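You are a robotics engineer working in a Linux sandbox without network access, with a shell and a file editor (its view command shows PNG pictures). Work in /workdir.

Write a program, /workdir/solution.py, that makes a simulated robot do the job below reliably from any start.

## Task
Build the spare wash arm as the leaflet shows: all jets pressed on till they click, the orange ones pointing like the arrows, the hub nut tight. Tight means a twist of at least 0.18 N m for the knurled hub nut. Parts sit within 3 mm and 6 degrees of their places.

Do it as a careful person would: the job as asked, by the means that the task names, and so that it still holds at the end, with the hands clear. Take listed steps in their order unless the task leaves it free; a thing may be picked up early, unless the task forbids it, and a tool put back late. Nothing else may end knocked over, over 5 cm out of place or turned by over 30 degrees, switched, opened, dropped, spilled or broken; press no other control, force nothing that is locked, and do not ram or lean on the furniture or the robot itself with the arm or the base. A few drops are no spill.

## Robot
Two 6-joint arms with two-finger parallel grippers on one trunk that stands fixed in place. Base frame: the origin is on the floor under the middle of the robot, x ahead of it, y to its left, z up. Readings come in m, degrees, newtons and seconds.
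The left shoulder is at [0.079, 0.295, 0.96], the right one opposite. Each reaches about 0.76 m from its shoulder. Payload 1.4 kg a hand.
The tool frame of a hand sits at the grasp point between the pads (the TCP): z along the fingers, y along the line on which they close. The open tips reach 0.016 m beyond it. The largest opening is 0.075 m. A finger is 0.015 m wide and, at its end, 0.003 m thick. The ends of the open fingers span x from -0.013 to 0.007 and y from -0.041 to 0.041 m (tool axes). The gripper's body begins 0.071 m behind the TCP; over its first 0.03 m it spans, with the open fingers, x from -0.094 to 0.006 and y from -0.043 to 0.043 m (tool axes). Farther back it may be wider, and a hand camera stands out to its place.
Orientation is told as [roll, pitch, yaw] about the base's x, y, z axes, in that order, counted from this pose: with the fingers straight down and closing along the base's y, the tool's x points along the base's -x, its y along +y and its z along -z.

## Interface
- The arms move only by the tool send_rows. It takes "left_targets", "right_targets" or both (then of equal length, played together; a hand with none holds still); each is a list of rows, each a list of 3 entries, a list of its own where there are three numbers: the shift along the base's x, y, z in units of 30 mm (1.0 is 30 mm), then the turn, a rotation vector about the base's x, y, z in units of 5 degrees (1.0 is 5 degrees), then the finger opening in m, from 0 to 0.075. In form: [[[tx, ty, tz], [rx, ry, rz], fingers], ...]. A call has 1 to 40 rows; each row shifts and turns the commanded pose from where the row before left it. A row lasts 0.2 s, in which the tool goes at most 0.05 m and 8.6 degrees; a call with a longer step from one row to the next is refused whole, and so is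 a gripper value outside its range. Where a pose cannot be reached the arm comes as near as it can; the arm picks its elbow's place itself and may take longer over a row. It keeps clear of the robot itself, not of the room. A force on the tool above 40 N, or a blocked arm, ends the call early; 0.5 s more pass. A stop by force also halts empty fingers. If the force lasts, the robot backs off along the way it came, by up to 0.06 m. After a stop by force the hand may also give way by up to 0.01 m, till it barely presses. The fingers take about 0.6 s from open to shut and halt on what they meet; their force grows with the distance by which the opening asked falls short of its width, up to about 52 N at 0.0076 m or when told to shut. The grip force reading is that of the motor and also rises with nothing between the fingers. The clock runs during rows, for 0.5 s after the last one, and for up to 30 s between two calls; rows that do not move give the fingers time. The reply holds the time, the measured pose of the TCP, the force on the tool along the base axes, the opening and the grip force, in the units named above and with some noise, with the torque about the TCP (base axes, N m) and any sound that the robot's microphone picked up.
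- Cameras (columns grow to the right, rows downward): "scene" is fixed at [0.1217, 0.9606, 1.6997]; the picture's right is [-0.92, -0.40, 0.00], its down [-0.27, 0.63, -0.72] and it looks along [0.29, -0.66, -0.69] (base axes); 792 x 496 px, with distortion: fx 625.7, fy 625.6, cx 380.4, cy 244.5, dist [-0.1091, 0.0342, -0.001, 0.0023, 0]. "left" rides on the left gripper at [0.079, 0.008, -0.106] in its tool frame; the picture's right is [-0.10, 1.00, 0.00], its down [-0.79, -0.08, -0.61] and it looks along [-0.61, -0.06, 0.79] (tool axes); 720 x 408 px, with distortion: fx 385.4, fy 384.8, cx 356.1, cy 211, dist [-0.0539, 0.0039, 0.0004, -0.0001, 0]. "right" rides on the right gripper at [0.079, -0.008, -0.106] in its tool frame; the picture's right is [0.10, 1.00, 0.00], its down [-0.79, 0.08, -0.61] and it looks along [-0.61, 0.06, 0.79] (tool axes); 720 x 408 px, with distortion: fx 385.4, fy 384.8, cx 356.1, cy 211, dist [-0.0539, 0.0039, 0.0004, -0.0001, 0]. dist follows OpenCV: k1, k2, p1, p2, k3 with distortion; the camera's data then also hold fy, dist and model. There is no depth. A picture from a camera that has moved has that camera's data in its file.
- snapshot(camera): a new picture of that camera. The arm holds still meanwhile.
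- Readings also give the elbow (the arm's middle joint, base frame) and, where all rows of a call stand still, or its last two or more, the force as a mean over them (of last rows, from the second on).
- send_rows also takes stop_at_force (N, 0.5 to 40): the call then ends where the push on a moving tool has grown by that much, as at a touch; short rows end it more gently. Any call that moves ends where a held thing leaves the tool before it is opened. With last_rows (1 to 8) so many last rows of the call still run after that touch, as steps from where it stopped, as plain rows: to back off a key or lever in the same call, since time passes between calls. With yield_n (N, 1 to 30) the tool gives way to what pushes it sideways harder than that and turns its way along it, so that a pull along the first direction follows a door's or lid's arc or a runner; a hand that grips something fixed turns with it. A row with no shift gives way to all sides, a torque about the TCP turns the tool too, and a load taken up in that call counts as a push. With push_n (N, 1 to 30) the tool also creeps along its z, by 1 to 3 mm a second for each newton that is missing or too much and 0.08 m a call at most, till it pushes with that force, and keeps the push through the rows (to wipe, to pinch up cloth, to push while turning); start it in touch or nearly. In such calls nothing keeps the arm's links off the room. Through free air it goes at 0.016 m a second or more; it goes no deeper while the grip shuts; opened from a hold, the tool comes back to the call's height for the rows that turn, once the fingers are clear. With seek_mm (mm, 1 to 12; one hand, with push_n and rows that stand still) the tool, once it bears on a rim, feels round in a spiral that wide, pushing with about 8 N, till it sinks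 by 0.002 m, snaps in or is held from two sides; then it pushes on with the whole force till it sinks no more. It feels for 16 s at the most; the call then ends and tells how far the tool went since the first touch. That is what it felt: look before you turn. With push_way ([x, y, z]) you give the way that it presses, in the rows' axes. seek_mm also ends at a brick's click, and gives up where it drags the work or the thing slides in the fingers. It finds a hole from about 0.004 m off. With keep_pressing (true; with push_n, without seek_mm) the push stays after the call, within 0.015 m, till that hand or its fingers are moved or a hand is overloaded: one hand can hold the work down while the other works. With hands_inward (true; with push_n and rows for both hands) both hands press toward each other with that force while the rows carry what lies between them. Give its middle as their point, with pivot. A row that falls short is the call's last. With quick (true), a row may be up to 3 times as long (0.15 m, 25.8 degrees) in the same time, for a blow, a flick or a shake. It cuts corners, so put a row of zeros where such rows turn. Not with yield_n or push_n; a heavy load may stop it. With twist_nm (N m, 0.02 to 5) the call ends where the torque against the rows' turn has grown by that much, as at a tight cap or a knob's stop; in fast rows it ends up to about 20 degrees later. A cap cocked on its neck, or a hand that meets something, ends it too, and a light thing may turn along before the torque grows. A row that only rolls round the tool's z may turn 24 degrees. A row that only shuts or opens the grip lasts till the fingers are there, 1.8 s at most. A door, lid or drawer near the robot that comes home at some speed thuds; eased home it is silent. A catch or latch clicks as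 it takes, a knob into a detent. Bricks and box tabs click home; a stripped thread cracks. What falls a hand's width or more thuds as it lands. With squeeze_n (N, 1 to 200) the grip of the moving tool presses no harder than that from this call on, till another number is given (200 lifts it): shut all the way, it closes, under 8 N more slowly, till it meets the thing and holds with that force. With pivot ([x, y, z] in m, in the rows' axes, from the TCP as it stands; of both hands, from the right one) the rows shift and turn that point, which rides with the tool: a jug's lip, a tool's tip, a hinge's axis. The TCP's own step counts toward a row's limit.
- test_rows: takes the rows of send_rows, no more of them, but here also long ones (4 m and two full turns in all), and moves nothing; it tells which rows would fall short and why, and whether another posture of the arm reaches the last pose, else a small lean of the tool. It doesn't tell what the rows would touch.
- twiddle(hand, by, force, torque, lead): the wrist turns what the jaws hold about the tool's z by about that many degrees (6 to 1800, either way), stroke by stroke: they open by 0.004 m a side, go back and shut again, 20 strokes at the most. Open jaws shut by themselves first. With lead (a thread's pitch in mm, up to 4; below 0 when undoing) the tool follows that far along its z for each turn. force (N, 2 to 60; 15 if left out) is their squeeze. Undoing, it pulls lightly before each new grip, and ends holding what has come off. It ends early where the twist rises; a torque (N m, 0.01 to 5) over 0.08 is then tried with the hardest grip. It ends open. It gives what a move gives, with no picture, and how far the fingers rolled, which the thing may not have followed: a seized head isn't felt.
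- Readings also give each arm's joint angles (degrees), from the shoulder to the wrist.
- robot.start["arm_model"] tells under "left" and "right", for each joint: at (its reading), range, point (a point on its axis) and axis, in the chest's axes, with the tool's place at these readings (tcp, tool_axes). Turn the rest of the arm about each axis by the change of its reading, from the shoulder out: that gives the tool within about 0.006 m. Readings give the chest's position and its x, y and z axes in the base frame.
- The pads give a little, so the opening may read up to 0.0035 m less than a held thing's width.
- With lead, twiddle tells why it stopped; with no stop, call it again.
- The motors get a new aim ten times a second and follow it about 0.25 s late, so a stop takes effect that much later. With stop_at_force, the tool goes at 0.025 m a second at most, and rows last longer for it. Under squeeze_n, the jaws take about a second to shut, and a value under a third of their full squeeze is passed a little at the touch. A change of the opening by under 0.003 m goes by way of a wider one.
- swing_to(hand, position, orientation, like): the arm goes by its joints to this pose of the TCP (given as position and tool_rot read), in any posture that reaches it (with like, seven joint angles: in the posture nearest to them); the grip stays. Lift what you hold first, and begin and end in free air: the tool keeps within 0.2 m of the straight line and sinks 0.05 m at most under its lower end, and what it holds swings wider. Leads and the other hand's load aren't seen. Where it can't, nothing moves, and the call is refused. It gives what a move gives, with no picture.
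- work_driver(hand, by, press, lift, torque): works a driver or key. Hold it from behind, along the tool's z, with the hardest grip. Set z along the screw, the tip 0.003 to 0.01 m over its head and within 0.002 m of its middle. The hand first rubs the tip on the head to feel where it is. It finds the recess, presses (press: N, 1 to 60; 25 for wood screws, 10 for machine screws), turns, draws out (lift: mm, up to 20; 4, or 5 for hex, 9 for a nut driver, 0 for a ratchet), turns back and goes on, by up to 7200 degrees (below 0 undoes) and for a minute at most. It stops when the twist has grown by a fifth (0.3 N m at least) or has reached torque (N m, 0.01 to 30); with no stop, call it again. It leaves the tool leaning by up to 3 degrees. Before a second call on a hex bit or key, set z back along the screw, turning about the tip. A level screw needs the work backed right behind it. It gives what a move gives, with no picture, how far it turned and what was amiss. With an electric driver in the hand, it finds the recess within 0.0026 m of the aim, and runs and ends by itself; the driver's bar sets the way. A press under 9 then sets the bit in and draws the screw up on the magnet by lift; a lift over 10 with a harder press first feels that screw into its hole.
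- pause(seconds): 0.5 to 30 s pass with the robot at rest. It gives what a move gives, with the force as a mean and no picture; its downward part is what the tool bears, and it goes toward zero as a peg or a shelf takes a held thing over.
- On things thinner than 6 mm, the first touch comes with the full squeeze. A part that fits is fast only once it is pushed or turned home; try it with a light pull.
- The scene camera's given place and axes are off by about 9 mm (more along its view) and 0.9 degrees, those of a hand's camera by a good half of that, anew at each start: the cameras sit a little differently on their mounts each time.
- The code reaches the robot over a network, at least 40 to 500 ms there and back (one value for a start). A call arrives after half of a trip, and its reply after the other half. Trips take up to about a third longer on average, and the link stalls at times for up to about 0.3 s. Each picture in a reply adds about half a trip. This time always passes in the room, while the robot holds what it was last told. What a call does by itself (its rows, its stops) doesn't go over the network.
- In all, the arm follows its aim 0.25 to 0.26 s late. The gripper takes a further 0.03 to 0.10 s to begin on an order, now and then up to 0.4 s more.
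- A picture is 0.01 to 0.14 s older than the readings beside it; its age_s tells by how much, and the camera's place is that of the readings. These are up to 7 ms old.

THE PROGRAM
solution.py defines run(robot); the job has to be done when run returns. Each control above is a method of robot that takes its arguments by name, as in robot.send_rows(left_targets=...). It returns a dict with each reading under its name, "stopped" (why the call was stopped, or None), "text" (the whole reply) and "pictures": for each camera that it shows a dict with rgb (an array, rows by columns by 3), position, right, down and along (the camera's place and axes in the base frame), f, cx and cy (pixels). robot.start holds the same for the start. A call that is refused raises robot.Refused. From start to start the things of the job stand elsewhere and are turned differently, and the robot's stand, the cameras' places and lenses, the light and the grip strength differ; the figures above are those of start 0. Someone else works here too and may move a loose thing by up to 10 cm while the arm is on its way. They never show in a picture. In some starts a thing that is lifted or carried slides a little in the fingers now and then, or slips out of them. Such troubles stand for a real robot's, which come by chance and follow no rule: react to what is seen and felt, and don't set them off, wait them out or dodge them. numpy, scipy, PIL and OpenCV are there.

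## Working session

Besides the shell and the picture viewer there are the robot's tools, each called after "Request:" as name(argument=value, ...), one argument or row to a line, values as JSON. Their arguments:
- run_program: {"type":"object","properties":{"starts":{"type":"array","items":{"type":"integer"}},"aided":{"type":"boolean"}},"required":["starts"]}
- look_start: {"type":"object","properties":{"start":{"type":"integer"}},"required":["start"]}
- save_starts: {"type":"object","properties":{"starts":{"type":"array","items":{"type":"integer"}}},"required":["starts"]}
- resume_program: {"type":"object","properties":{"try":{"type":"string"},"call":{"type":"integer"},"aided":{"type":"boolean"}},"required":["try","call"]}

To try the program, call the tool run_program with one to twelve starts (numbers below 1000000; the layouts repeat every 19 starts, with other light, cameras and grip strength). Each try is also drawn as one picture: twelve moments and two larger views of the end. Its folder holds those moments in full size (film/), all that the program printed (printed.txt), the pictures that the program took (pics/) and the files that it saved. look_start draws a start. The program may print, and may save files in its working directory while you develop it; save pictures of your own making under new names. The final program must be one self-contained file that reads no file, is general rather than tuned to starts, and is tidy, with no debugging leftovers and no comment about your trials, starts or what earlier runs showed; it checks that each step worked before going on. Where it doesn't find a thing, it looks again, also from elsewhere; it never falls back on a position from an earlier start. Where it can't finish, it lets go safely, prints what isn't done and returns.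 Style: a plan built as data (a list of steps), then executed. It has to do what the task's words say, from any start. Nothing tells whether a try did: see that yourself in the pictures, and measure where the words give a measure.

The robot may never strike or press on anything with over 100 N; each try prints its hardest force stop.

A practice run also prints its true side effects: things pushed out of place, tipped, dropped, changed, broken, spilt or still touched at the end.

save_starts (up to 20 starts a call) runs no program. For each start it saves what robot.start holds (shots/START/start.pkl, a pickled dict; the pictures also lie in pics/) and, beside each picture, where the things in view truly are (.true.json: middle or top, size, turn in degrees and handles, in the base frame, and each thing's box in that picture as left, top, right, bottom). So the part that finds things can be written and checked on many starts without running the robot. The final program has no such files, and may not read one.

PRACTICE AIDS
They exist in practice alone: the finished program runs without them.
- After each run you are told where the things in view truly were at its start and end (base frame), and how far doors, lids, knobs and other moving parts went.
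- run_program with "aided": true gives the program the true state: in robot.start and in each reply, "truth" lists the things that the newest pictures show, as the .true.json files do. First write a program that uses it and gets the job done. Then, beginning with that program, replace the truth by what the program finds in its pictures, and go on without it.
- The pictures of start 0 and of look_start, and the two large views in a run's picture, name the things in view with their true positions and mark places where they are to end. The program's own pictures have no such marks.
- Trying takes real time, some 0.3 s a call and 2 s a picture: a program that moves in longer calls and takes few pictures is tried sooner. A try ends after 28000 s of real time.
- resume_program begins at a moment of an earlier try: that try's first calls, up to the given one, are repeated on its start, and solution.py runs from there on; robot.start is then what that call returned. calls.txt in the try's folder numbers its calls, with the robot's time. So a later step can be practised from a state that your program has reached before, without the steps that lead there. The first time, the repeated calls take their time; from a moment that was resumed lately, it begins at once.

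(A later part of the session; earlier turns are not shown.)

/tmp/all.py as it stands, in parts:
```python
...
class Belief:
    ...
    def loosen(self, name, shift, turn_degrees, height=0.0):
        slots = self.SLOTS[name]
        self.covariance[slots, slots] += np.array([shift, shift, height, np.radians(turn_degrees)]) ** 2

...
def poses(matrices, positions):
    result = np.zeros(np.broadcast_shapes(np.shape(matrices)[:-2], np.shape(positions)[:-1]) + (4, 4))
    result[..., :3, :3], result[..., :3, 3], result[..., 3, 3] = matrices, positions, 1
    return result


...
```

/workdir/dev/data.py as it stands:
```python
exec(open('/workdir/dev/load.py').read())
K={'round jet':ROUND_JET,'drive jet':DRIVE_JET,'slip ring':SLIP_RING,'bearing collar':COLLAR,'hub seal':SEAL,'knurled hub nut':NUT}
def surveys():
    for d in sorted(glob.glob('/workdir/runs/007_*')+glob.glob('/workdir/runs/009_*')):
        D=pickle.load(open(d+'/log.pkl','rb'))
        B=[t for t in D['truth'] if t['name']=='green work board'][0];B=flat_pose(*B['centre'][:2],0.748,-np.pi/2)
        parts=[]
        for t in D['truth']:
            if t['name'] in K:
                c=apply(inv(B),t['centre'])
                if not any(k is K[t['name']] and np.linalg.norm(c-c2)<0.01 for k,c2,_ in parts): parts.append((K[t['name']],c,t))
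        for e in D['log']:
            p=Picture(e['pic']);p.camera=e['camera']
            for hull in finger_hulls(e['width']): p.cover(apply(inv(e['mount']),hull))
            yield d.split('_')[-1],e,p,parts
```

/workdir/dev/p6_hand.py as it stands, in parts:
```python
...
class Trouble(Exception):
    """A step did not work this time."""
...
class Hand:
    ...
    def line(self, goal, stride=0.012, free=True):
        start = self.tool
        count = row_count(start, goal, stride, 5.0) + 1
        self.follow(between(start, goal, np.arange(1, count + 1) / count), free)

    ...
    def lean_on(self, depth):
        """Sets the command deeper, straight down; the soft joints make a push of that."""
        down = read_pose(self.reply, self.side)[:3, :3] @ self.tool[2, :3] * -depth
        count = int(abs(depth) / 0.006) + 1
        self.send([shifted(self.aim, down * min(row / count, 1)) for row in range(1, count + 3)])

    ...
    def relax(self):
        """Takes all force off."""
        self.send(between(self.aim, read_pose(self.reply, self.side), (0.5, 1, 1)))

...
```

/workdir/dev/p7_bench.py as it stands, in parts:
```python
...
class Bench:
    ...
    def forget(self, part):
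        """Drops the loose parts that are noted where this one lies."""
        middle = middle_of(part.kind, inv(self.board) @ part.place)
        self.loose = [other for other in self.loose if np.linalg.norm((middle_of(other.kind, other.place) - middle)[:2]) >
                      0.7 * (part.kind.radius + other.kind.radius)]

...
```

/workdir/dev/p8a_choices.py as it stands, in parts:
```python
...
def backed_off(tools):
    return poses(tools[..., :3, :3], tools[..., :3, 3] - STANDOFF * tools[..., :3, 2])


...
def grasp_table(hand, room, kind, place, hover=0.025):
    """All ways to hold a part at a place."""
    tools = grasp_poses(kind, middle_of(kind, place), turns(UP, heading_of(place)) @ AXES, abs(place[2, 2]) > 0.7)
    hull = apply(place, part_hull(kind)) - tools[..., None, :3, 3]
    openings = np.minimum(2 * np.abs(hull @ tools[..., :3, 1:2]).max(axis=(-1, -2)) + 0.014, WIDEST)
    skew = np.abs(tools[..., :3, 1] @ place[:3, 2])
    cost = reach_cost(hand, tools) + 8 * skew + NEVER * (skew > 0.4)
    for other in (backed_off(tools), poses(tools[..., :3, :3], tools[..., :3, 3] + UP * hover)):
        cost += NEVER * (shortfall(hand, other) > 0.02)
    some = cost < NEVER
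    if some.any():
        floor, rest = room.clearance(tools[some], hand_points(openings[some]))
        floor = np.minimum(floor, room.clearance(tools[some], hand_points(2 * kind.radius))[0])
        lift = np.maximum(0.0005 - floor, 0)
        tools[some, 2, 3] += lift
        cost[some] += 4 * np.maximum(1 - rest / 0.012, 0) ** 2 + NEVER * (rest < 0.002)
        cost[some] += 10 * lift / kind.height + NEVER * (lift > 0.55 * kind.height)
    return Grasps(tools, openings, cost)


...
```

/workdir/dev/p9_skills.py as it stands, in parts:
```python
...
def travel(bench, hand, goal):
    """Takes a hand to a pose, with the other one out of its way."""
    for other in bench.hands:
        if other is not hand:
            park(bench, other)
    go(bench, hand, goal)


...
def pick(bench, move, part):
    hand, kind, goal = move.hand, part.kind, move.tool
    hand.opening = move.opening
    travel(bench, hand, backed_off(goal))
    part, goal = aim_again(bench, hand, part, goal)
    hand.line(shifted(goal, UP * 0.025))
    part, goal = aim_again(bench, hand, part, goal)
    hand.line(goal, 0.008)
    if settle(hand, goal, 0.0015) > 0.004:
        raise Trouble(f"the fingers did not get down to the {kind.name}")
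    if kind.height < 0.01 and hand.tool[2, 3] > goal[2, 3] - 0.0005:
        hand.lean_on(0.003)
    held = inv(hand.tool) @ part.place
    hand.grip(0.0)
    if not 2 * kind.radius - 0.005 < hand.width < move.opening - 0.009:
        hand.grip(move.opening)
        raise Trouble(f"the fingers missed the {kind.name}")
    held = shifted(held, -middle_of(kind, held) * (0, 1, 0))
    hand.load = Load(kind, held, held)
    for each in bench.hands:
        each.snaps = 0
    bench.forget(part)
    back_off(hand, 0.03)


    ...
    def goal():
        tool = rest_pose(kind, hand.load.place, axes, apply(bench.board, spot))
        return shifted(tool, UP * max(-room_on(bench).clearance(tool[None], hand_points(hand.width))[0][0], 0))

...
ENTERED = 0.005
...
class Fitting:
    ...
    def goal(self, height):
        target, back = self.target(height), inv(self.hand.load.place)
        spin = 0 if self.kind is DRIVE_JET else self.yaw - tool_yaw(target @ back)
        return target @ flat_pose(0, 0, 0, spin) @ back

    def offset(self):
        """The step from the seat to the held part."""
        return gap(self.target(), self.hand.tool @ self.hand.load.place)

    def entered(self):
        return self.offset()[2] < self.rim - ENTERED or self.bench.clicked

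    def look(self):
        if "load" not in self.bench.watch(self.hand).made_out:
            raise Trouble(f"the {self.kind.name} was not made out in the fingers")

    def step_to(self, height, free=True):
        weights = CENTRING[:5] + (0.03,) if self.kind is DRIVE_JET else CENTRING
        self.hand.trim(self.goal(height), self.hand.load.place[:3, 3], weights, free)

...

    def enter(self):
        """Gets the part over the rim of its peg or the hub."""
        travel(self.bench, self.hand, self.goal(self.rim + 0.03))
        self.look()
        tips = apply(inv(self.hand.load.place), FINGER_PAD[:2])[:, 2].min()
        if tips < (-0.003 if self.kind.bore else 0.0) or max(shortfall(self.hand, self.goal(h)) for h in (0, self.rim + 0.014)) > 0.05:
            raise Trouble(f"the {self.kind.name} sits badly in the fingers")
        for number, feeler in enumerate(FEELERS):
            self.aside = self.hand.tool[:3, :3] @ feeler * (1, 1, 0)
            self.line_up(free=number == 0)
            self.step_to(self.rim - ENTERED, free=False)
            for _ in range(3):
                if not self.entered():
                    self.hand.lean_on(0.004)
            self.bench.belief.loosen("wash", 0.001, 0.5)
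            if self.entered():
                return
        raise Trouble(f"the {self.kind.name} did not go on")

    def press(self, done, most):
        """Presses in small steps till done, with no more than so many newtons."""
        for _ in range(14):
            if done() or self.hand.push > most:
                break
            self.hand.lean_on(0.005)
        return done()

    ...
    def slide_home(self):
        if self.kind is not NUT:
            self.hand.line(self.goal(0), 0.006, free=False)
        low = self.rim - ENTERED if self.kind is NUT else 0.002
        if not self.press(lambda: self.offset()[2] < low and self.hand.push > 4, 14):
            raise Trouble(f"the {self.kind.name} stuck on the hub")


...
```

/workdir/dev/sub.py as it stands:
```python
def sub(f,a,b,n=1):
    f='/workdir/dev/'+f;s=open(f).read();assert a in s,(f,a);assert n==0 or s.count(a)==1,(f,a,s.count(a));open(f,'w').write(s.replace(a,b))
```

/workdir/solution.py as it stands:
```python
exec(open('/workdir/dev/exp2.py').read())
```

```bash
cd /workdir/dev; cat p1_base.py p4_arm.py p6_hand.py
```

```text
from collections import namedtuple
from copy import deepcopy
from functools import lru_cache, partial

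import cv2
import numpy as np

UP = np.array([0.0, 0.0, 1.0])
DICE = np.random.default_rng(0)


# ---------------------------------------------------------------- poses (4 x 4, metres, radians)

def rot(vector):
    return cv2.Rodrigues(np.asarray(vector, float))[0]


def rot_vector(matrix):
    axis = np.array([matrix[2, 1] - matrix[1, 2], matrix[0, 2] - matrix[2, 0], matrix[1, 0] - matrix[0, 1]]) / 2
    sine, cosine = np.linalg.norm(axis), (np.trace(matrix) - 1) / 2
    if sine < 1e-9:
        return axis if cosine > 0 else cv2.Rodrigues(np.ascontiguousarray(matrix))[0].ravel()
    return axis / sine * np.arctan2(sine, cosine)


def pose(position=(0, 0, 0), matrix=None):
    result = np.eye(4)
    result[:3, 3] = position
    if matrix is not None:
        result[:3, :3] = matrix
    return result


def flat_pose(x, y, z, yaw):
    return pose((x, y, z), rot((0, 0, yaw)))


def inv(frame):
    return pose(-frame[:3, :3].T @ frame[:3, 3], frame[:3, :3].T)


def apply(frame, points):
    return np.asarray(points, float) @ frame[:3, :3].T + frame[:3, 3]


def nudge(step):
    """The pose for six numbers: a shift and a rotation vector."""
    return pose(step[:3], rot(step[3:]))


def gap(a, b):
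    """The six numbers with a @ nudge(gap) == b."""
    between = inv(a) @ b
    return np.r_[between[:3, 3], rot_vector(between[:3, :3])]


def carry_spread(frame):
    """Maps a small step told in the outer axes of a frame to the same step in its own axes."""
    back = inv(frame)
    result = np.zeros((6, 6))
    result[:3, :3] = result[3:, 3:] = back[:3, :3]
    result[:3, 3:] = np.cross(back[:3, 3], back[:3, :3].T).T
    return result


def shifted(frame, shift):
    return pose(frame[:3, 3] + shift, frame[:3, :3])


def yaw_of(frame):
    return np.arctan2(frame[1, 0], frame[0, 0])


def lean_of(frame):
    return np.arccos(np.clip(frame[2, 2], -1, 1))


def wrap(angle):
    return (angle + np.pi) % (2 * np.pi) - np.pi


def unit(vectors):
    return vectors / np.maximum(np.linalg.norm(vectors, axis=-1, keepdims=True), 1e-12)


def spread(shift, turn_degrees):
    """A covariance from standard deviations in metres and degrees (one number, or three, each)."""
    return np.diag(np.r_[np.ones(3) * shift, np.ones(3) * np.radians(turn_degrees)] ** 2)


# ---------------------------------------------------------------- the arm's geometry

FINGERS_DOWN = np.diag([-1.0, 1.0, -1.0])
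LEAST_FOLD = np.radians(24)  # an elbow straighter than this follows its command badly


def turns(axis, angles):
    """Rotations about one axis, one for each angle."""
    cross = np.cross(np.eye(3), axis)
    angles = np.asarray(angles, float)[..., None, None]
    return np.eye(3) + np.sin(angles) * cross + (1 - np.cos(angles)) * (cross @ cross)


def tool_axes(yaw, tilt):
    """Fingers down, leaned forward about their closing line by tilt, then turned by yaw."""
    return turns(UP, yaw) @ turns((0, -1, 0), tilt) @ FINGERS_DOWN


def read_pose(reply, side):
    roll, pitch, yaw = np.radians(reply[side + "_tool_rot"])
    return pose(reply[side + "_position"], rot((0, 0, yaw)) @ rot((0, pitch, 0)) @ rot((roll, 0, 0)) @ FINGERS_DOWN)


def angle_about(axis, start, end):
    return np.arctan2(np.cross(start, end) @ axis, np.sum(start * end, axis=-1) - (start @ axis) * (end @ axis))


class Linkage:
    """An arm that swivels, bends at three parallel joints, and has a crossed pair of joints at its wrist."""

    def __init__(self, start, side):
        model = start["arm_model"][side]
        chest = np.array(start["chest position"])
        real = [i for i, axis in enumerate(model["axis"]) if any(axis)]
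        self.rest, self.limits = np.radians(model["at"])[real], np.radians(model["range"])[real]
        self.axes, self.points = unit(np.array(model["axis"], float)[real]), np.array(model["point"])[real] + chest
        self.tool = pose(np.array(model["tcp"]) + chest, cv2.Rodrigues(cv2.Rodrigues(np.array(model["tool_axes"]).T)[0])[0])
        self.foot, self.outward = self.points[0], np.cross(self.axes[1], UP)
        self.wrist = self.points[5] + self.axes[5] * ((self.points[4] - self.points[5]) @ self.axes[5])
        in_plane = (np.vstack([self.points[1:4], self.wrist]) - self.foot) @ (self.outward + 1j * UP)
        self.shoulder, (self.upper, self.lower, self.hand) = in_plane[0], np.diff(in_plane)
        self.limits[2, 0] = self.rest[2] + np.angle(self.lower / self.upper) + LEAST_FOLD

    def forward(self, joints):
        """The tool's pose, and for each joint the tool's step (in its own axes) per radian."""
        chain, twists = np.eye(4), []
        for axis, point, angle in zip(self.axes, self.points, joints - self.rest):
            now = chain[:3, :3] @ axis
            twists.append(np.r_[np.cross(apply(chain, point), now), now])
            turn = rot(axis * angle)
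            chain = chain @ pose(point - turn @ point, turn)
        tool = chain @ self.tool
        return tool, carry_spread(tool) @ np.array(twists).T

    def inverse(self, tools):
        """The joints for any number of tool poses; beyond the reach the elbow comes out bent the wrong way."""
        axes = self.axes
        wrist = tools[..., :3, :3] @ apply(inv(self.tool), self.wrist) + tools[..., :3, 3] - self.foot
        swivel = angle_about(UP, self.outward, wrist)
        whole = turns(UP, -swivel) @ tools[..., :3, :3] @ self.tool[:3, :3].T
        bend = angle_about(axes[1], axes[5], whole @ axes[5])
        whole = turns(axes[1], -bend) @ whole
        sway = angle_about(axes[4], axes[5], whole @ axes[5])
        roll = angle_about(axes[5], axes[4], turns(axes[4], -sway) @ whole @ axes[4])
        span = np.hypot(wrist[..., 0], wrist[..., 1]) + 1j * wrist[..., 2] - self.hand * np.exp(-1j * bend) - self.shoulder
        upper, lower = abs(self.upper), abs(self.lower)
        cosine = (np.abs(span) ** 2 - upper ** 2 - lower ** 2) / (2 * upper * lower)
        fold = np.arccos(np.clip(cosine, -1, 1)) - np.maximum(cosine - 1, 0)
        first = wrap(np.angle(self.upper) - np.angle(span) + np.angle(upper + lower * np.exp(-1j * fold)))
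        second = fold + np.angle(self.lower / self.upper)
        joints = self.rest + np.stack([swivel * axes[0, 2], first, second, bend - first - second, sway, roll], axis=-1)
        joints[..., 5] = wrap(joints[..., 5])
        return joints

    def room(self, joints):
        """How far each posture is from the nearest limit."""
        return np.minimum(joints - self.limits[:, 0], self.limits[:, 1] - joints).min(axis=-1)


# ---------------------------------------------------------------- moving a hand and looking with it

class Trouble(Exception):
    """A step did not work this time."""


def between(start, end, shares):
    """Poses along the straight way from one pose to another."""
    turn = rot_vector(start[:3, :3].T @ end[:3, :3])
    return [pose(start[:3, 3] + share * (end[:3, 3] - start[:3, 3]), start[:3, :3] @ rot(share * turn)) for share in shares]


def row_count(start, end, stride, degrees=6.0):
    step = gap(start, end)
    return int(max(np.linalg.norm(step[:3]) / stride, np.degrees(np.linalg.norm(step[3:])) / degrees)) + 1


# A held part: its kind, its place in the tool's axes as last seen, and that place as it was grasped.
Load = namedtuple("Load", "kind place grasped")


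class Hand:
    """One arm. Its joints stay behind their command by their friction, so each is led by that much."""

    SLACK = np.radians([0.2, 0.92, 0.3, 0.2, 0.26, 0.3])
    LAST_ROLL = np.radians([0, 0, 0, 0, 0, 2])  # the arm ignores a very small last step of its command, so moves end on this one
    SCATTER = np.radians([0.12, 0.18, 0.24, 0.2, 0.13, 0.15])
    LEAST_STEP = np.radians(0.25)
    HELD_FAST, HELD_LOOSELY = spread((0.0008, 0.0005, 0.0006), (0.6, 0.6, 0.6)), spread((0.003, 0.0006, 0.003), (2, 9, 2))

    def __init__(self, robot, side, belief):
        self.robot, self.side, self.belief, self.linkage = robot, side, belief, belief.linkages[side]
        self.sign = 1 if side == "left" else -1
        self.aim, self.opening, self.snaps = self.linkage.tool, WIDEST, 0
        self.told_mount = inv(self.linkage.tool) @ Picture(robot.start["pictures"][side]).told
        self.mount, self.load, self.parked = self.told_mount, None, False
        self.take(robot.start)

    @property
    def joints(self):
        return self.belief.joints[self.side]

    @property
    def tool(self):
        return self.belief.tool(self.side)[0]

    @property
    def push(self):
        """The force with which the hand presses down."""
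        return self.reply[self.side + "_ft_force"][2]

    @property
    def twist(self):
        """The torque with which the hand turns clockwise, as seen from above."""
        return self.reply[self.side + "_wrist_torque"][2]

    def joints_for(self, tools):
        return self.belief.true_joints(self.side, tools) - self.belief.offsets(self.side)

    def listen(self, reply):
        heard = " ".join(line for line in reply["text"].splitlines() if line.startswith("heard"))
        self.snaps += "snap" in heard or "click" in heard
        return reply

    def take(self, reply):
        self.reply, self.width = self.listen(reply), reply[self.side + "_grip_width"]
        self.belief.moved(self.side, self.linkage.inverse(read_pose(reply, self.side)))
        return reply

    def send(self, aims, **options):
        """Plays commanded poses as rows; tells whether they ran to their end."""
        rows, before, whole = [], self.aim, True
        for aim in aims:
            count = row_count(before, aim, 0.048, 8.3)
            shift, turn = aim[:3, 3] - before[:3, 3], np.degrees(rot_vector(aim[:3, :3] @ before[:3, :3].T))
            rows += [[(shift / 0.03 / count).tolist(), (turn / 5 / count).tolist(), float(self.opening)]] * count
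            before = aim
        while rows and whole:
            reply = self.take(self.robot.send_rows(**{self.side + "_targets": rows[:40]}, **options))
            rows, whole = rows[40:], not reply["stopped"] and "short by" not in reply["text"]
        self.aim, self.parked = before if whole else read_pose(self.reply, self.side), False
        if self.load and self.width < self.load.kind.radius:
            name, self.load = self.load.kind.name, None
            raise Trouble(f"the {name} slipped out of the fingers")
        return whole

    def lead(self, path, free=True):
        """Takes the joints through these readings; in free air, corrects the remembered command by where they come to rest."""
        aims, at = [], self.joints
        for joints in path:
            way = np.sign(joints - at) * (np.abs(joints - at) > np.radians(0.04))
            if not aims:
                aims.append(at + self.SLACK * way)
            aims.append(joints + self.SLACK * way)
            at = np.where(way == 0, at, joints)
        last_roll = self.LAST_ROLL * (way[5] or 1)
        if not self.send([self.linkage.forward(aim)[0] for aim in aims + [aims[-1] - last_roll, aims[-1]]]):
            raise Trouble("the arm was stopped on its way")
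        if free:
            miss = (path[-1] - self.joints) * np.abs(way)
            share = np.clip(np.abs(miss).max() / np.radians(2), 0.3, 1)
            self.aim = self.linkage.forward(aims[-1] - share * miss)[0]

    def follow(self, tools, free=True):
        self.lead(self.belief.readings_for(self.side, tools), free)

    def line(self, goal, stride=0.012, free=True):
        start = self.tool
        count = row_count(start, goal, stride, 5.0) + 1
        self.follow(between(start, goal, np.arange(1, count + 1) / count), free)

    def trim(self, goal, point, weights, free=True):
        """Moves a point of the tool toward its goal with only those joints that gain more than they scatter."""
        tool = self.tool
        scale = np.diag(weights) @ np.kron(np.eye(2), tool[:3, :3]) @ carry_spread(pose(point))
        error, slopes = scale @ gap(tool, goal), scale @ self.linkage.forward(self.joints)[1]
        options = []
        for choice in range(1, 64):
            moving = np.flatnonzero([choice >> j & 1 for j in range(6)])
            some = slopes[:, moving]
            step = np.linalg.solve(some.T @ some + 2e-4 * np.eye(len(moving)), some.T @ error)
            step = np.sign(step) * np.maximum(np.abs(step), self.LEAST_STEP)
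            options.append((np.sum((error - some @ step) ** 2) + np.sum((some * self.SCATTER[moving]) ** 2), moving, step))
        _, moving, step = min(options, key=lambda option: option[0])
        joints = self.joints.copy()
        joints[moving] += step - np.sign(step) * np.radians(0.08)
        self.lead([joints], free)

    def lean_on(self, depth):
        """Sets the command deeper, straight down; the soft joints make a push of that."""
        down = read_pose(self.reply, self.side)[:3, :3] @ self.tool[2, :3] * -depth
        count = int(abs(depth) / 0.006) + 1
        self.send([shifted(self.aim, down * min(row / count, 1)) for row in range(1, count + 3)])

    def roll(self, degrees, per_row, **options):
        """Turns the last joint alone, clockwise as seen from above; tells whether it turned all the way."""
        count = int(abs(degrees) / per_row) + 1
        return self.send([self.aim @ flat_pose(0, 0, 0, np.radians(degrees) * min(row / count, 1)) for row in range(1, count + 2)], **options)

    def relax(self):
        """Takes all force off."""
        self.send(between(self.aim, read_pose(self.reply, self.side), (0.5, 1, 1)))

    def grip(self, opening):
        self.opening = opening
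        self.send([self.aim] * 3)

    def picture(self):
        """A new picture."""
        picture = Picture(self.listen(self.robot.snapshot(camera=self.side))["pictures"][self.side])
        self.belief.moved(self.side, self.linkage.inverse(picture.told @ inv(self.told_mount)))
        return picture

    def find_fingers(self):
        """Measures where the camera truly sits on the hand, by the outline of the fingers."""
        expected = inv(self.told_mount)
        carry = carry_spread(expected)
        return seek_outline(self.picture(), lambda eye: finger_edges(self.width), expected, carry @ spread(0.005, 0.35) @ carry.T)

    def find_load(self, picture):
        """Measures how the held part sits in the fingers; tells whether it was made out."""
        kind, _, grasped = self.load
        carry = carry_spread(pose(-UP * kind.height / 2)) @ np.kron(np.eye(2), grasped[:3, :3].T)
        spin = spread(0, (0, 0, 5 if kind is DRIVE_JET else 0))
        fits = [seek_outline(picture, partial(part_edges, kind), inv(self.mount) @ grasped, carry @ doubt @ carry.T + spin)
                for doubt in (self.HELD_FAST, self.HELD_LOOSELY)]
        fit = fits[1] if fits[1].support > fits[0].support + 0.08 else fits[0]
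        if fit.support > 0.4:
            self.load = Load(kind, self.mount @ fit.place, grasped)
        return fit.support > 0.4
```

```bash
cd /workdir/dev; cat p6a_parts.py p7_bench.py
```

```text
# ---------------------------------------------------------------- finding loose parts

# The ranges of log(red / green), log(blue / green) and log(green) within which a colour may be a part's.
SHADES = {
    "blue": ((-2, -0.15), (0.17, 2), (0, 6)), "orange": ((0.15, 1.4), (-3, -0.5), (3.3, 6)),
    "red": ((0.4, 3), (-0.75, 0.3), (0, 6)), "yellow": ((-0.15, 0.42), (-3, -0.4), (3.8, 6)),
    "white": ((-0.15, 0.12), (-0.16, 0.15), (4.95, 6)), "black": ((-0.3, 0.22), (-0.17, 0.3), (0, 5.15)),
}
CELL = 0.0025

Sighting = namedtuple("Sighting", "kind stance place score")


def has_shade(colours, tone):
    red, green, blue = np.moveaxis(np.log(np.maximum(colours, 0) + 4), -1, 0)
    return np.all([(low < value) & (value < high) for value, (low, high) in zip((red - green, blue - green, green), SHADES[tone])], axis=0)


def blobs(view, kind):
    """The places in a top view that stand out on nearly all sides like a kind of part, the clearest first."""
    colours, shown, points = view
    radii = np.hypot(*np.mgrid[-14:15, -14:15]) * CELL

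    def mean_over(inner, outer):
        kernel = ((radii >= inner) & (radii <= outer)).astype(np.float32)
        total, share = (cv2.filter2D(layer.astype(np.float32), -1, kernel / kernel.sum(), borderType=cv2.BORDER_CONSTANT)
                        for layer in (colours * shown[..., None], shown))
        return total / np.maximum(share, 0.01)[..., None], share

    def tone_of(means):
        return channels(means) @ TONES[kind.tone]

    inside, share = mean_over(kind.bore + 0.001 if kind.bore else 0, kind.radius - 0.001)
    patch, patch_share = mean_over(0, 0.004)
    tone = np.where(patch_share > 0.5, tone_of(patch), np.nan)
    around = np.sort([np.roll(tone, np.rint(step[:2] / CELL).astype(int), (0, 1)) for step in circle(kind.radius + 0.012, 12)[0]], axis=0)
    counted = np.maximum(np.sum(np.isfinite(around), axis=0) - 3, 0)
    standing_out = tone_of(inside) - np.take_along_axis(around, counted[None], axis=0)[0] > (8 if kind is COLLAR else 12)
    likely = standing_out & has_shade(inside, kind.tone) & (share > 0.7)
    contrast = ((tone_of(inside) - tone_of(mean_over(kind.radius + 0.002, kind.radius + 0.008)[0])) * likely).astype(np.float32)
    peaks = (contrast > 6) & (contrast == cv2.dilate(contrast, (radii < kind.radius + 0.008).astype(np.uint8)))
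    return points[peaks][np.argsort(-contrast[peaks])]


@lru_cache(maxsize=None)
def stances(kind):
    """The ways that a part may lie: a name, how likely it is, its doubt in degrees, and the turns to try."""
    ways = np.radians(np.arange(0, 360, 30))
    spins = turns(UP, ways if kind is DRIVE_JET else [0])
    free = 12 if kind is DRIVE_JET else 0.1
    leans = [rot(0.42 * np.array([np.cos(way), np.sin(way), 0])) for way in ways[::2]]
    result = [("flat", 1.0, (0.3, 0.3, free), list(turns(UP, np.radians(np.arange(0, 360, 10))) if kind is DRIVE_JET else spins)),
              ("leaning", 0.95, (10, 10, free), [a @ b for a in leans for b in spins])]
    if not kind.bore:
        rolls = turns(UP, np.radians([75, 180, -75] if kind is DRIVE_JET else [0]))
        result += [("lying", 0.9, (12, 8 if kind is DRIVE_JET else 1, free),
                    [a @ rot((0, np.pi / 2, 0)) @ b for a in turns(UP, ways) for b in rolls]),
                   ("upturned", 0.87, (0.3, 0.3, free), [rot((np.pi, 0, 0)) @ spin for spin in spins])]
    return result


def half_height(kind, matrix):
    return kind.radius * np.sin(lean_of(matrix)) + kind.height / 2 * abs(matrix[2, 2])


def middle_of(kind, place):
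    return apply(place, UP * kind.height / 2)


def colours_round(picture, place, radius, height, least=9):
    """The colours on a circle round a part's axis; black if too little of it is in view."""
    pixels = picture.project(apply(place, circle(radius, 16)[0] + UP * height))
    pixels = pixels[picture.shows(pixels)]
    return picture.colours(pixels) if len(pixels) >= least else np.zeros((1, 3))


def ends_agree(picture, place):
    """Whether the end of a jet that shows is the one it is taken for; None if no end shows."""
    rise = unit(inv(place)[:3, 3] - UP * ROUND_JET.height / 2)[2]
    inner, outer = (np.median(colours_round(picture, place, radius, ROUND_JET.height * (rise > 0)).max(axis=1)) for radius in (0.0038, 0.0075))
    return None if abs(rise) < 0.3 or outer < 5 else bool(inner < 0.62 * outer) == bool(rise < 0)


def looks_right(picture, kind, place, least=9):
    """How well the colours agree with a part at a place (in the camera's axes), from 0 to 1."""
    if kind.bore:
        face = colours_round(picture, place, (kind.radius + kind.bore) / 2, kind.height * (inv(place)[2, 3] > 0), least)
        return float(has_shade(face, kind.tone).mean() > 0.6)
    if has_shade(colours_round(picture, place, 0.006, kind.height / 2, least), kind.tone).mean() < 0.35:
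        return 0.0
    return {True: 1.0, None: 0.97, False: 0.8}[ends_agree(picture, place)]


def rests_right(kind, stance, place, height_at):
    """How well the ground bears a part that lies so, from 0 to 1."""
    middle = middle_of(kind, place)
    under = height_at(middle + circle(kind.radius * (1.1 if stance == "leaning" else 0.7), 12)[0])
    if stance == "leaning":
        return 1.0 if np.ptp(under) > 0.003 and lean_of(place) > 0.12 else 0.75
    level = middle[2] - half_height(kind, place)
    return 1.0 if under.max() < level + 0.003 and height_at(middle, 0.003) > level - 0.003 else 0.75


def end_for_end(place):
    """A jet's place with its ends swapped."""
    return place @ pose(UP * ROUND_JET.height, rot((np.pi, 0, 0)))


def make_out(picture, kind, point, height_at, before=None):
    """How a part lies that is seen toward a point; None if there is none. An earlier sighting of it is tried first."""
    eye, view, model = picture.camera[:3, 3], inv(picture.camera), partial(part_edges, kind)
    pixels_per_metre = picture.focal[0] / apply(view, point)[2]
    levels = np.unique(height_at(point + circle(kind.radius + 0.01, 12)[0]))
    best = Sighting(kind, None, None, 0.0)
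    as_before = [(stance, 1.05 * liking, doubt, [before.place[:3, :3]]) for stance, liking, doubt, _ in stances(kind)
                 if before and before.stance == stance]
    for stance, liking, turn_doubt, matrices in as_before + stances(kind):
        if best.score > (0.86 if len(levels) > 1 or stance == "flat" else 0.6 if stance == "leaning" else 0.72):
            continue
        for level in levels[:1] if stance == "leaning" else levels:
            middles = [eye + (point - eye) * (level + half_height(kind, matrix) - eye[2]) / (point[2] - eye[2]) for matrix in matrices]
            guesses = [view @ pose(middle - matrix[:, 2] * kind.height / 2, matrix) for middle, matrix in zip(middles, matrices)]
            slid = slide_outline(picture, model, guesses, 0.011 * pixels_per_metre, 1 if pixels_per_metre < 1700 else 2)
            for start, guess in slid[:4 if stance == "lying" else 2]:
                axes = np.kron(np.eye(2), (picture.camera @ guess)[:3, :3].T)
                covariance = axes @ spread((0.008, 0.008, 0.003 if stance == "leaning" else 0.0007), 0) @ axes.T
                fit = fit_outline(picture, model, start, guess, covariance + spread(0, turn_doubt), (5, 3, 2, 2))
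                if stance == "lying" and kind is ROUND_JET and ends_agree(picture, fit.place) is False:
                    fit = fit_outline(picture, model, end_for_end(fit.place), end_for_end(guess), covariance + spread(0, turn_doubt), (3, 2, 2))
                place, seen = picture.camera @ fit.place, fit.count / len(model(inv(fit.place)[:3, 3]))
                score = liking * fit.support * min(0.3 + seen, 1) / (1 + (fit.strain / 5) ** 4)
                if score > best.score:
                    score *= max(looks_right(picture, kind, fit.place), 0.65 if before else 0) * rests_right(kind, stance, place, height_at)
                    best = max(best, Sighting(kind, stance, place, score), key=lambda sighting: sighting.score)
    return best if best.score > 0.5 else None


# ---------------------------------------------------------------- finding the board and the wash arm

def top_view(picture, plane, xs, ys):
    """The colours on a grid in a plane, where they are in view, and each cell's place."""
    points = apply(plane, np.stack(np.meshgrid(xs, ys, 0, indexing="ij"), axis=-1)[:, :, 0])
    seen = apply(inv(picture.camera), points.reshape(-1, 3))
    pixels = picture.project(seen)
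    shown = picture.shows(pixels) & (seen[:, 2] > 0.05)
    return picture.colours(pixels.reshape(points.shape[:2] + (2,))), shown.reshape(points.shape[:2]), points


def match_shape(likeness, points, corners):
    """The place and yaw at which a flat shape covers the most of a top view's likeness."""
    cell = points[1, 0, 0] - points[0, 0, 0]
    half, found = int(np.linalg.norm(corners, axis=1).max() / cell) + 1, []
    for yaw in np.radians(np.arange(-180, 0, 3)):
        shape = np.zeros((2 * half + 1,) * 2, np.float32)
        turned = corners @ rot((0, 0, yaw))[:2, :2].T / cell + half
        cv2.fillConvexPoly(shape, np.rint(turned[:, ::-1]).astype(np.int32), 1)
        cover = cv2.filter2D(likeness.astype(np.float32), -1, shape, borderType=cv2.BORDER_CONSTANT) / shape.sum()
        _, score, _, (column, row) = cv2.minMaxLoc(cover)
        found.append((score, *points[row, column, :2], yaw))
    return max(found)


class Bench:
    """What is known of the things on the table."""

    def __init__(self, robot):
        self.belief = Belief({side: Linkage(robot.start, side) for side in ("left", "right")})
        self.hands = [Hand(robot, side, self.belief) for side in ("left", "right")]
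        self.belief.mean[Belief.SLOTS["board"][2]] = TABLE_HEIGHT
        self.belief.loosen("board", 0, 0, height=0.02)
        self.found, self.arrow_votes, self.mounted, self.loose = set(), 0.0, [], []
        self.missing, self.retrying = dict.fromkeys(STOCK, 0), False

    @property
    def board(self):
        return self.belief.thing("board")[0]

    @property
    def wash(self):
        return self.belief.thing("wash")[0]

    @property
    def sense(self):
        return 1 if self.arrow_votes >= 0 else -1

    @property
    def clicked(self):
        return any(hand.snaps for hand in self.hands)

    def nearest_hand(self, point):
        return min(self.hands, key=lambda hand: np.linalg.norm((point - hand.linkage.foot)[:2]))

    def model(self, name):
        return board_edges if name == "board" else partial(wash_edges, sense=self.sense, mounted=self.mounted)

    def fit(self, hand, picture, name):
        expected, slopes = self.belief.expect(hand.side, hand.mount, name)
        return seek_outline(picture, self.model(name), expected, slopes @ self.belief.covariance @ slopes.T + spread(0.0003, 0.05))

    def accept(self, hand, picture, name, fit):
        self.belief.learn(hand.side, hand.mount, name, fit)
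        picture.camera = hand.tool @ hand.mount
        picture.made_out.add(name)

    def follow_up(self, hand, picture, name):
        """Learns from the board or the wash arm, if the picture shows it about where it should be."""
        fit = self.fit(hand, picture, name)
        if fit.support > (0.62 if fit.strain < 3 else 0.7) and fit.count > 25:
            self.accept(hand, picture, name, fit)
        return name in picture.made_out

    def search(self, hand, picture, name):
        """Looks all over a picture for the board or the wash arm."""
        plane = pose(UP * (self.board[2, 3] + (DECK / 2 if name == "wash" else 0)))
        colours, shown, points = top_view(picture, plane, np.arange(0.15, 1.0, 0.005), np.arange(-0.65, 0.65, 0.005))
        red, green, blue = np.moveaxis(colours + 4, -1, 0)
        greenness = 2 * green / (red + blue)
        if name == "board":
            likeness, corners = np.where((greenness > 1.12) & (green > red), 1, -0.4), BOARD_CORNERS
        else:
            on_board = np.all(np.abs(apply(inv(self.board), points)[..., :2]) < BOARD_HALF, axis=-1)
            likeness, corners = np.where((greenness < 1.12) & (blue > 0.8 * red), on_board, -1), WASH_CORNERS
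        score, x, y, yaw = match_shape(likeness * shown, points, corners)
        kept = self.belief.mean.copy(), self.belief.covariance.copy()
        self.belief.loosen(name, 0.02, 3)
        fits = []
        for way in (yaw, yaw + np.pi)[:2 if self.mounted else 1]:
            self.belief.put(name, x, y, way)
            fits.append((self.fit(hand, picture, name), way))
        fit, way = max(fits, key=lambda item: item[0].support)
        if score > 0.15 and fit.support > 0.75 and fit.count > 90:
            self.belief.put(name, x, y, way)
            self.accept(hand, picture, name, fit)
            self.found.add(name)
        else:
            self.belief.mean, self.belief.covariance = kept

    def height_at(self, points, margin=0.0):
        """The height of the table, the board or the wash arm's deck under some points."""
        along, across = np.abs(apply(inv(self.wash), points)[..., :2]).T
        on_deck = (along < 0.2 + margin) & (across < blade_width(along) + margin)
        return np.where(on_deck, self.board[2, 3] + DECK, ground(self.board, points, margin))

    def parts(self, kind=None):
        """The loose parts, with their places in the base's axes."""
        return [part._replace(place=self.board @ part.place) for part in self.loose if kind in (None, part.kind)]

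    def forget(self, part):
        """Drops the loose parts that are noted where this one lies."""
        middle = middle_of(part.kind, inv(self.board) @ part.place)
        self.loose = [other for other in self.loose if np.linalg.norm((middle_of(other.kind, other.place) - middle)[:2]) >
                      0.7 * (part.kind.radius + other.kind.radius)]

    def note(self, part):
        """Notes a loose part, in place of the least sure of its kind where there would be too many."""
        self.forget(part)
        same = [other for other in self.loose if other.kind is part.kind]
        if same and len(same) >= self.wanted(part.kind):
            weakest = min(same, key=lambda other: other.score)
            if part.score < min(weakest.score, 0.7):
                return
            self.loose = [other for other in self.loose if other is not weakest]
        self.loose.append(part._replace(place=inv(self.board) @ part.place))

    def wanted(self, kind):
        return STOCK[kind] - sum(other is kind for other, _ in self.mounted)

    def take_stock(self, picture, on_deck=False):
        """Brings the list of loose parts up to date with a picture."""
        for hull in wash_hulls(self.mounted)[int(on_deck):]:
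            picture.cover(apply(inv(picture.camera) @ self.wash, hull), 1)
        eye, plane = picture.camera[:3, 3], shifted(self.board, UP * 0.008)
        colours, shown, points = top_view(picture, plane, np.arange(-0.55, 0.55, CELL), np.arange(-0.25, 0.22, CELL))
        shown &= unit(eye - points)[..., 2] > 0.6
        if not shown.any():
            return
        window = np.ix_(*(np.convolve(shown.any(axis=axis), np.ones(19), "same") > 0 for axis in (1, 0)))

        def apart(part, point):
            middle = middle_of(part.kind, part.place)
            return np.linalg.norm(eye + (middle - eye) * (point[2] - eye[2]) / (middle[2] - eye[2]) - point)

        def in_plain_view(part):
            pixels = picture.project(apply(inv(picture.camera) @ part.place, part_hull(part.kind)))
            return picture.shows(pixels, 12).all() and unit(eye - part.place[:3, 3])[2] > 0.7

        for kind in filter(self.wanted, STOCK):
            spots = blobs((colours[window], shown[window], points[window]), kind)[:STOCK[kind] + 2]
            for part in filter(in_plain_view, self.parts(kind)):
                if not any(apart(part, spot) < 0.012 for spot in spots):
                    self.forget(part)
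            for spot in spots:
                near = [part for part in self.parts() if apart(part, spot) < (0.008 if part.kind is kind else part.kind.radius + 0.005)]
                surest = max([part.score for part in near], default=0)
                if surest < 0.72 and not any(part.kind.bore and not kind.bore for part in near):
                    sighting = make_out(picture, kind, spot, self.height_at)
                    if sighting and sighting.score > surest:
                        self.note(sighting)

    def read_arrows(self, picture):
        """Adds up on which side the arrows' heads show."""
        for x in (-ARROW_X, ARROW_X):
            wings = [(x + across, -np.sign(x) * sense * 0.0032, DECK) for sense in (1, -1) for across in (-0.0048, 0.0048)]
            pixels = picture.project(apply(inv(picture.camera) @ self.wash, wings))
            if picture.shows(pixels).all():
                self.arrow_votes += channels(picture.colours(pixels)) @ TONES["orange"] @ (1, 1, -1, -1)

    def look(self, hand):
        """Takes a picture and learns from the held part, the board and the wash arm in it."""
        picture = hand.picture()
        for hull in finger_hulls(hand.width):
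            picture.cover(apply(inv(hand.mount), hull))
        picture.camera, picture.made_out = hand.tool @ hand.mount, set()
        if hand.load:
            if hand.find_load(picture):
                picture.made_out.add("load")
            picture.cover(apply(inv(hand.mount) @ hand.load.place, part_hull(hand.load.kind)))
        self.belief.loosen("wash", 0.0002, 0.06)
        for name in ("board", "wash"):
            if name in self.found:
                self.follow_up(hand, picture, name)
            elif name == "board" or "board" in self.found:
                self.search(hand, picture, name)
        if "wash" in picture.made_out:
            self.read_arrows(picture)
        return picture

    def watch(self, hand):
        """Looks where the wash arm must show."""
        picture = self.look(hand)
        if "wash" not in picture.made_out:
            self.belief.loosen("wash", 0.008, 3)
            if not self.follow_up(hand, picture, "wash"):
                self.found.discard("wash")
                raise Trouble("the wash arm is not where it was")
        return picture

    def inspect(self, picture, kind, seat, looseness=1):
        """The step from a seat to the part that is seen on it; None if there is none."""
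        expected, picture = inv(picture.camera) @ self.wash @ seat, deepcopy(picture)
        if kind.bore and seat[2, 3] + kind.height < HUB_TOP:
            picture.cover(apply(expected, np.vstack([circle(HUB_RADIUS, 12)[0] + UP * z for z in (kind.height, HUB_TOP - seat[2, 3])])))
        doubt = spread((0.0008 * looseness,) * 2 + (0.004,), (looseness ** 2,) * 2 + (8 if kind is DRIVE_JET else 0.1,))
        fit = seek_outline(picture, partial(part_edges, kind), expected, doubt)
        enough = 0.45 if looks_right(picture, kind, fit.place, 3) else 0.75
        return gap(expected, fit.place) if fit.support > enough and fit.strain < 4 else None
```

```bash
cd /workdir/dev; cat t21.py; cat smoke.py; (time python t21.py) > /tmp/t21.out 2>&1 &
```

```text
exec(open('/workdir/dev/data.py').read())
class FB(Bench):
    board=wash=None
    def __init__(s): s.mounted=[];s.loose=[]
import itertools
for name,g in itertools.groupby(surveys(),key=lambda a:a[0]):
    if len(sys.argv)>1 and name not in sys.argv[1:]: continue
    b=FB();t0=time.time()
    for _,e,p,parts in g:
        b.board,b.wash=e['board'],e['wash'];b.take_stock(p)
    out=[];used=set()
    for s in b.loose:
        c=middle_of(s.kind,s.place)+(s.place[:3,0]*0.0055 if s.kind is DRIVE_JET else 0)
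        d,i=min((np.linalg.norm(c-c2),i) for i,(k,c2,t) in enumerate(parts) if k is s.kind);t=parts[i][2];used.add(i)
        want='flat' if t['tilt']<5 else 'leaning' if t['tilt']<60 else 'lying'
        if d>0.004 or want!=s.stance: out.append(f'{s.kind.name} {want}>{s.stance} {s.score:.2f} d{d*1e3:.0f}')
    print(name,len(b.loose),round(time.time()-t0,1),out,[(parts[i][0].name,parts[i][1].round(2)) for i in range(len(parts)) if i not in used])
# replays a recorded run's pictures against a kinematic stand-in, to catch crashes before a real try
import runpy,os,sys,pickle,glob,json,cv2,numpy as np
os.makedirs('/tmp/smoke',exist_ok=True);os.chdir('/tmp/smoke')
exec(open('/workdir/dev/load.py').read())
d='/workdir/runs/018_start4';start=records(d)[0]['start']
class R:
    Refused=type('Refused',(Exception,),{});n=0
    def __init__(s): s.start=start
    def send_rows(s,**k):
        s.n+=1
        if s.n>6: print('smoke ok',flush=True);os._exit(0)
        return dict(start,stopped=None,text='')
    def snapshot(s,camera): return dict(start,text='')
runpy.run_path('/workdir/solution.py')['run'](R())
```

```bash
cd /workdir/dev; cat sub.py; cat > e1.py <<'EOF'
from sub import sub
sub('p9_skills.py','''            self.step_to(self.rim - ENTERED, free=False)
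            for _ in range(3):
                if not self.entered():
                    self.hand.lean_on(0.004)
            self.bench.belief.loosen("wash", 0.001, 0.5)
''','''            self.sink()
            self.bench.belief.loosen("wash", 0.001, 0.5)
''')
sub('p9_skills.py','''    def enter(self):
''','''    def sink(self):
        """Lowers the part from just over the rim, and leans on it only while it is centred."""
        leans = 0
        for number in range(8):
            if self.entered() or leans == 3:
                return
            if number == 0 or np.hypot(*self.offset()[:2]) > 0.0012:
                self.step_to(self.rim - ENTERED, free=False)
            else:
                self.hand.lean_on(0.004)
                leans += 1

    def enter(self):
''')
sub('p9_skills.py','''        if self.kind is not NUT:
            self.hand.line(self.goal(0), 0.006, free=False)
        low = self.rim - ENTERED if self.kind is NUT else 0.002
        if not self.press(lambda: self.offset()[2] < low and self.hand.push > 4, 14):
            raise Trouble(f"the {self.kind.name} stuck on the hub")
''','''        """Slides a ring down the hub; where it catches, eases off and centres it again."""
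        low = self.rim - ENTERED if self.kind is NUT else 0.002
        for _ in range(3):
            if self.kind is not NUT:
                self.hand.line(self.goal(0), 0.006, free=False)
            if self.press(lambda: self.offset()[2] < low and self.hand.push > 4, 14):
                return
            self.hand.relax()
            height = self.offset()[2] + 0.003
            self.look()
            for _ in range(2):
                self.step_to(height, free=False)
        raise Trouble(f"the {self.kind.name} stuck on the hub")
''')
sub('p9_skills.py','''    hand.opening = move.opening
    travel(bench, hand, backed_off(goal))
''','''    hand.opening = move.opening
    hand.tried.append(goal)
    travel(bench, hand, backed_off(goal))
''')
sub('p9_skills.py','''    for each in bench.hands:
        each.snaps = 0
    bench.forget(part)
''','''    for each in bench.hands:
        each.snaps, each.tried = 0, []
    bench.forget(part)
''')
sub('p6_hand.py','''        self.mount, self.load, self.parked = self.told_mount, None, False
''','''        self.mount, self.load, self.parked = self.told_mount, None, False
        self.tried = []  # the grasps that have failed since the last one that held
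''')
sub('p8a_choices.py','''    for other in (backed_off(tools), poses(''','''    for tried in hand.tried:
        cost += 3 * (np.linalg.norm(tools[..., :3, 3] - tried[:3, 3], axis=-1) < 0.02) * (np.sum(tools[..., :3, :3] * tried[:3, :3], axis=(-1, -2)) > 2.8)
    for other in (backed_off(tools), poses(''')
EOF
python e1.py; grep -n "def dump" -A14 load.py; echo "exec(open('/workdir/dev/harness.py').read())" > /workdir/solution.py; cat options.py; python smoke.py
```

```text
def sub(f,a,b,n=1):
    f='/workdir/dev/'+f;s=open(f).read();assert a in s,(f,a);assert n==0 or s.count(a)==1,(f,a,s.count(a));open(f,'w').write(s.replace(a,b))
32:def dump(b):
33-    f=lambda o,no:{k:_plain(v) for k,v in o.__dict__.items() if k not in no}
34-    d=dict(bench=f(b,('belief','hands')),belief=f(b.belief,('linkages',)),hands=[f(h,('robot','belief','linkage','reply')) for h in b.hands])
35-    for h,e in zip(b.hands,d['hands']): e['reply']={k:v for k,v in h.reply.items() if k!='pictures'}
36-    return d
37-def restore(b,d):
38-    for o,e in zip([b,b.belief]+b.hands,[d['bench'],d['belief']]+d['hands']): o.__dict__.update({k:_back(v) for k,v in e.items()})
39-    return b
40-def records(folder):
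41-    out=[]
42-    with open(folder+'/states.pkl','rb') as f:
43-        while True:
44-            try: out.append(pickle.load(f))
45-            except Exception: return out
46-class Still:
{}
smoke ok
```

```bash
sleep 200; cat /tmp/t21.out
```

```text
start30 10 7.6 [] []
start35 10 12.0 [] []
start100 10 11.7 [] []
start102 10 11.4 [] []
start103 10 10.3 [] []
start105 10 11.3 [] []
start107 10 10.6 [] []
start109 10 9.7 [] []
start95 10 9.3 [] []
start96 10 15.5 ['hub nut flat>leaning 0.65 d5'] []
start97 10 15.3 [] []
start98 10 10.1 [] []

real	2m15.218s
user	2m11.774s
sys	0m2.048s
```

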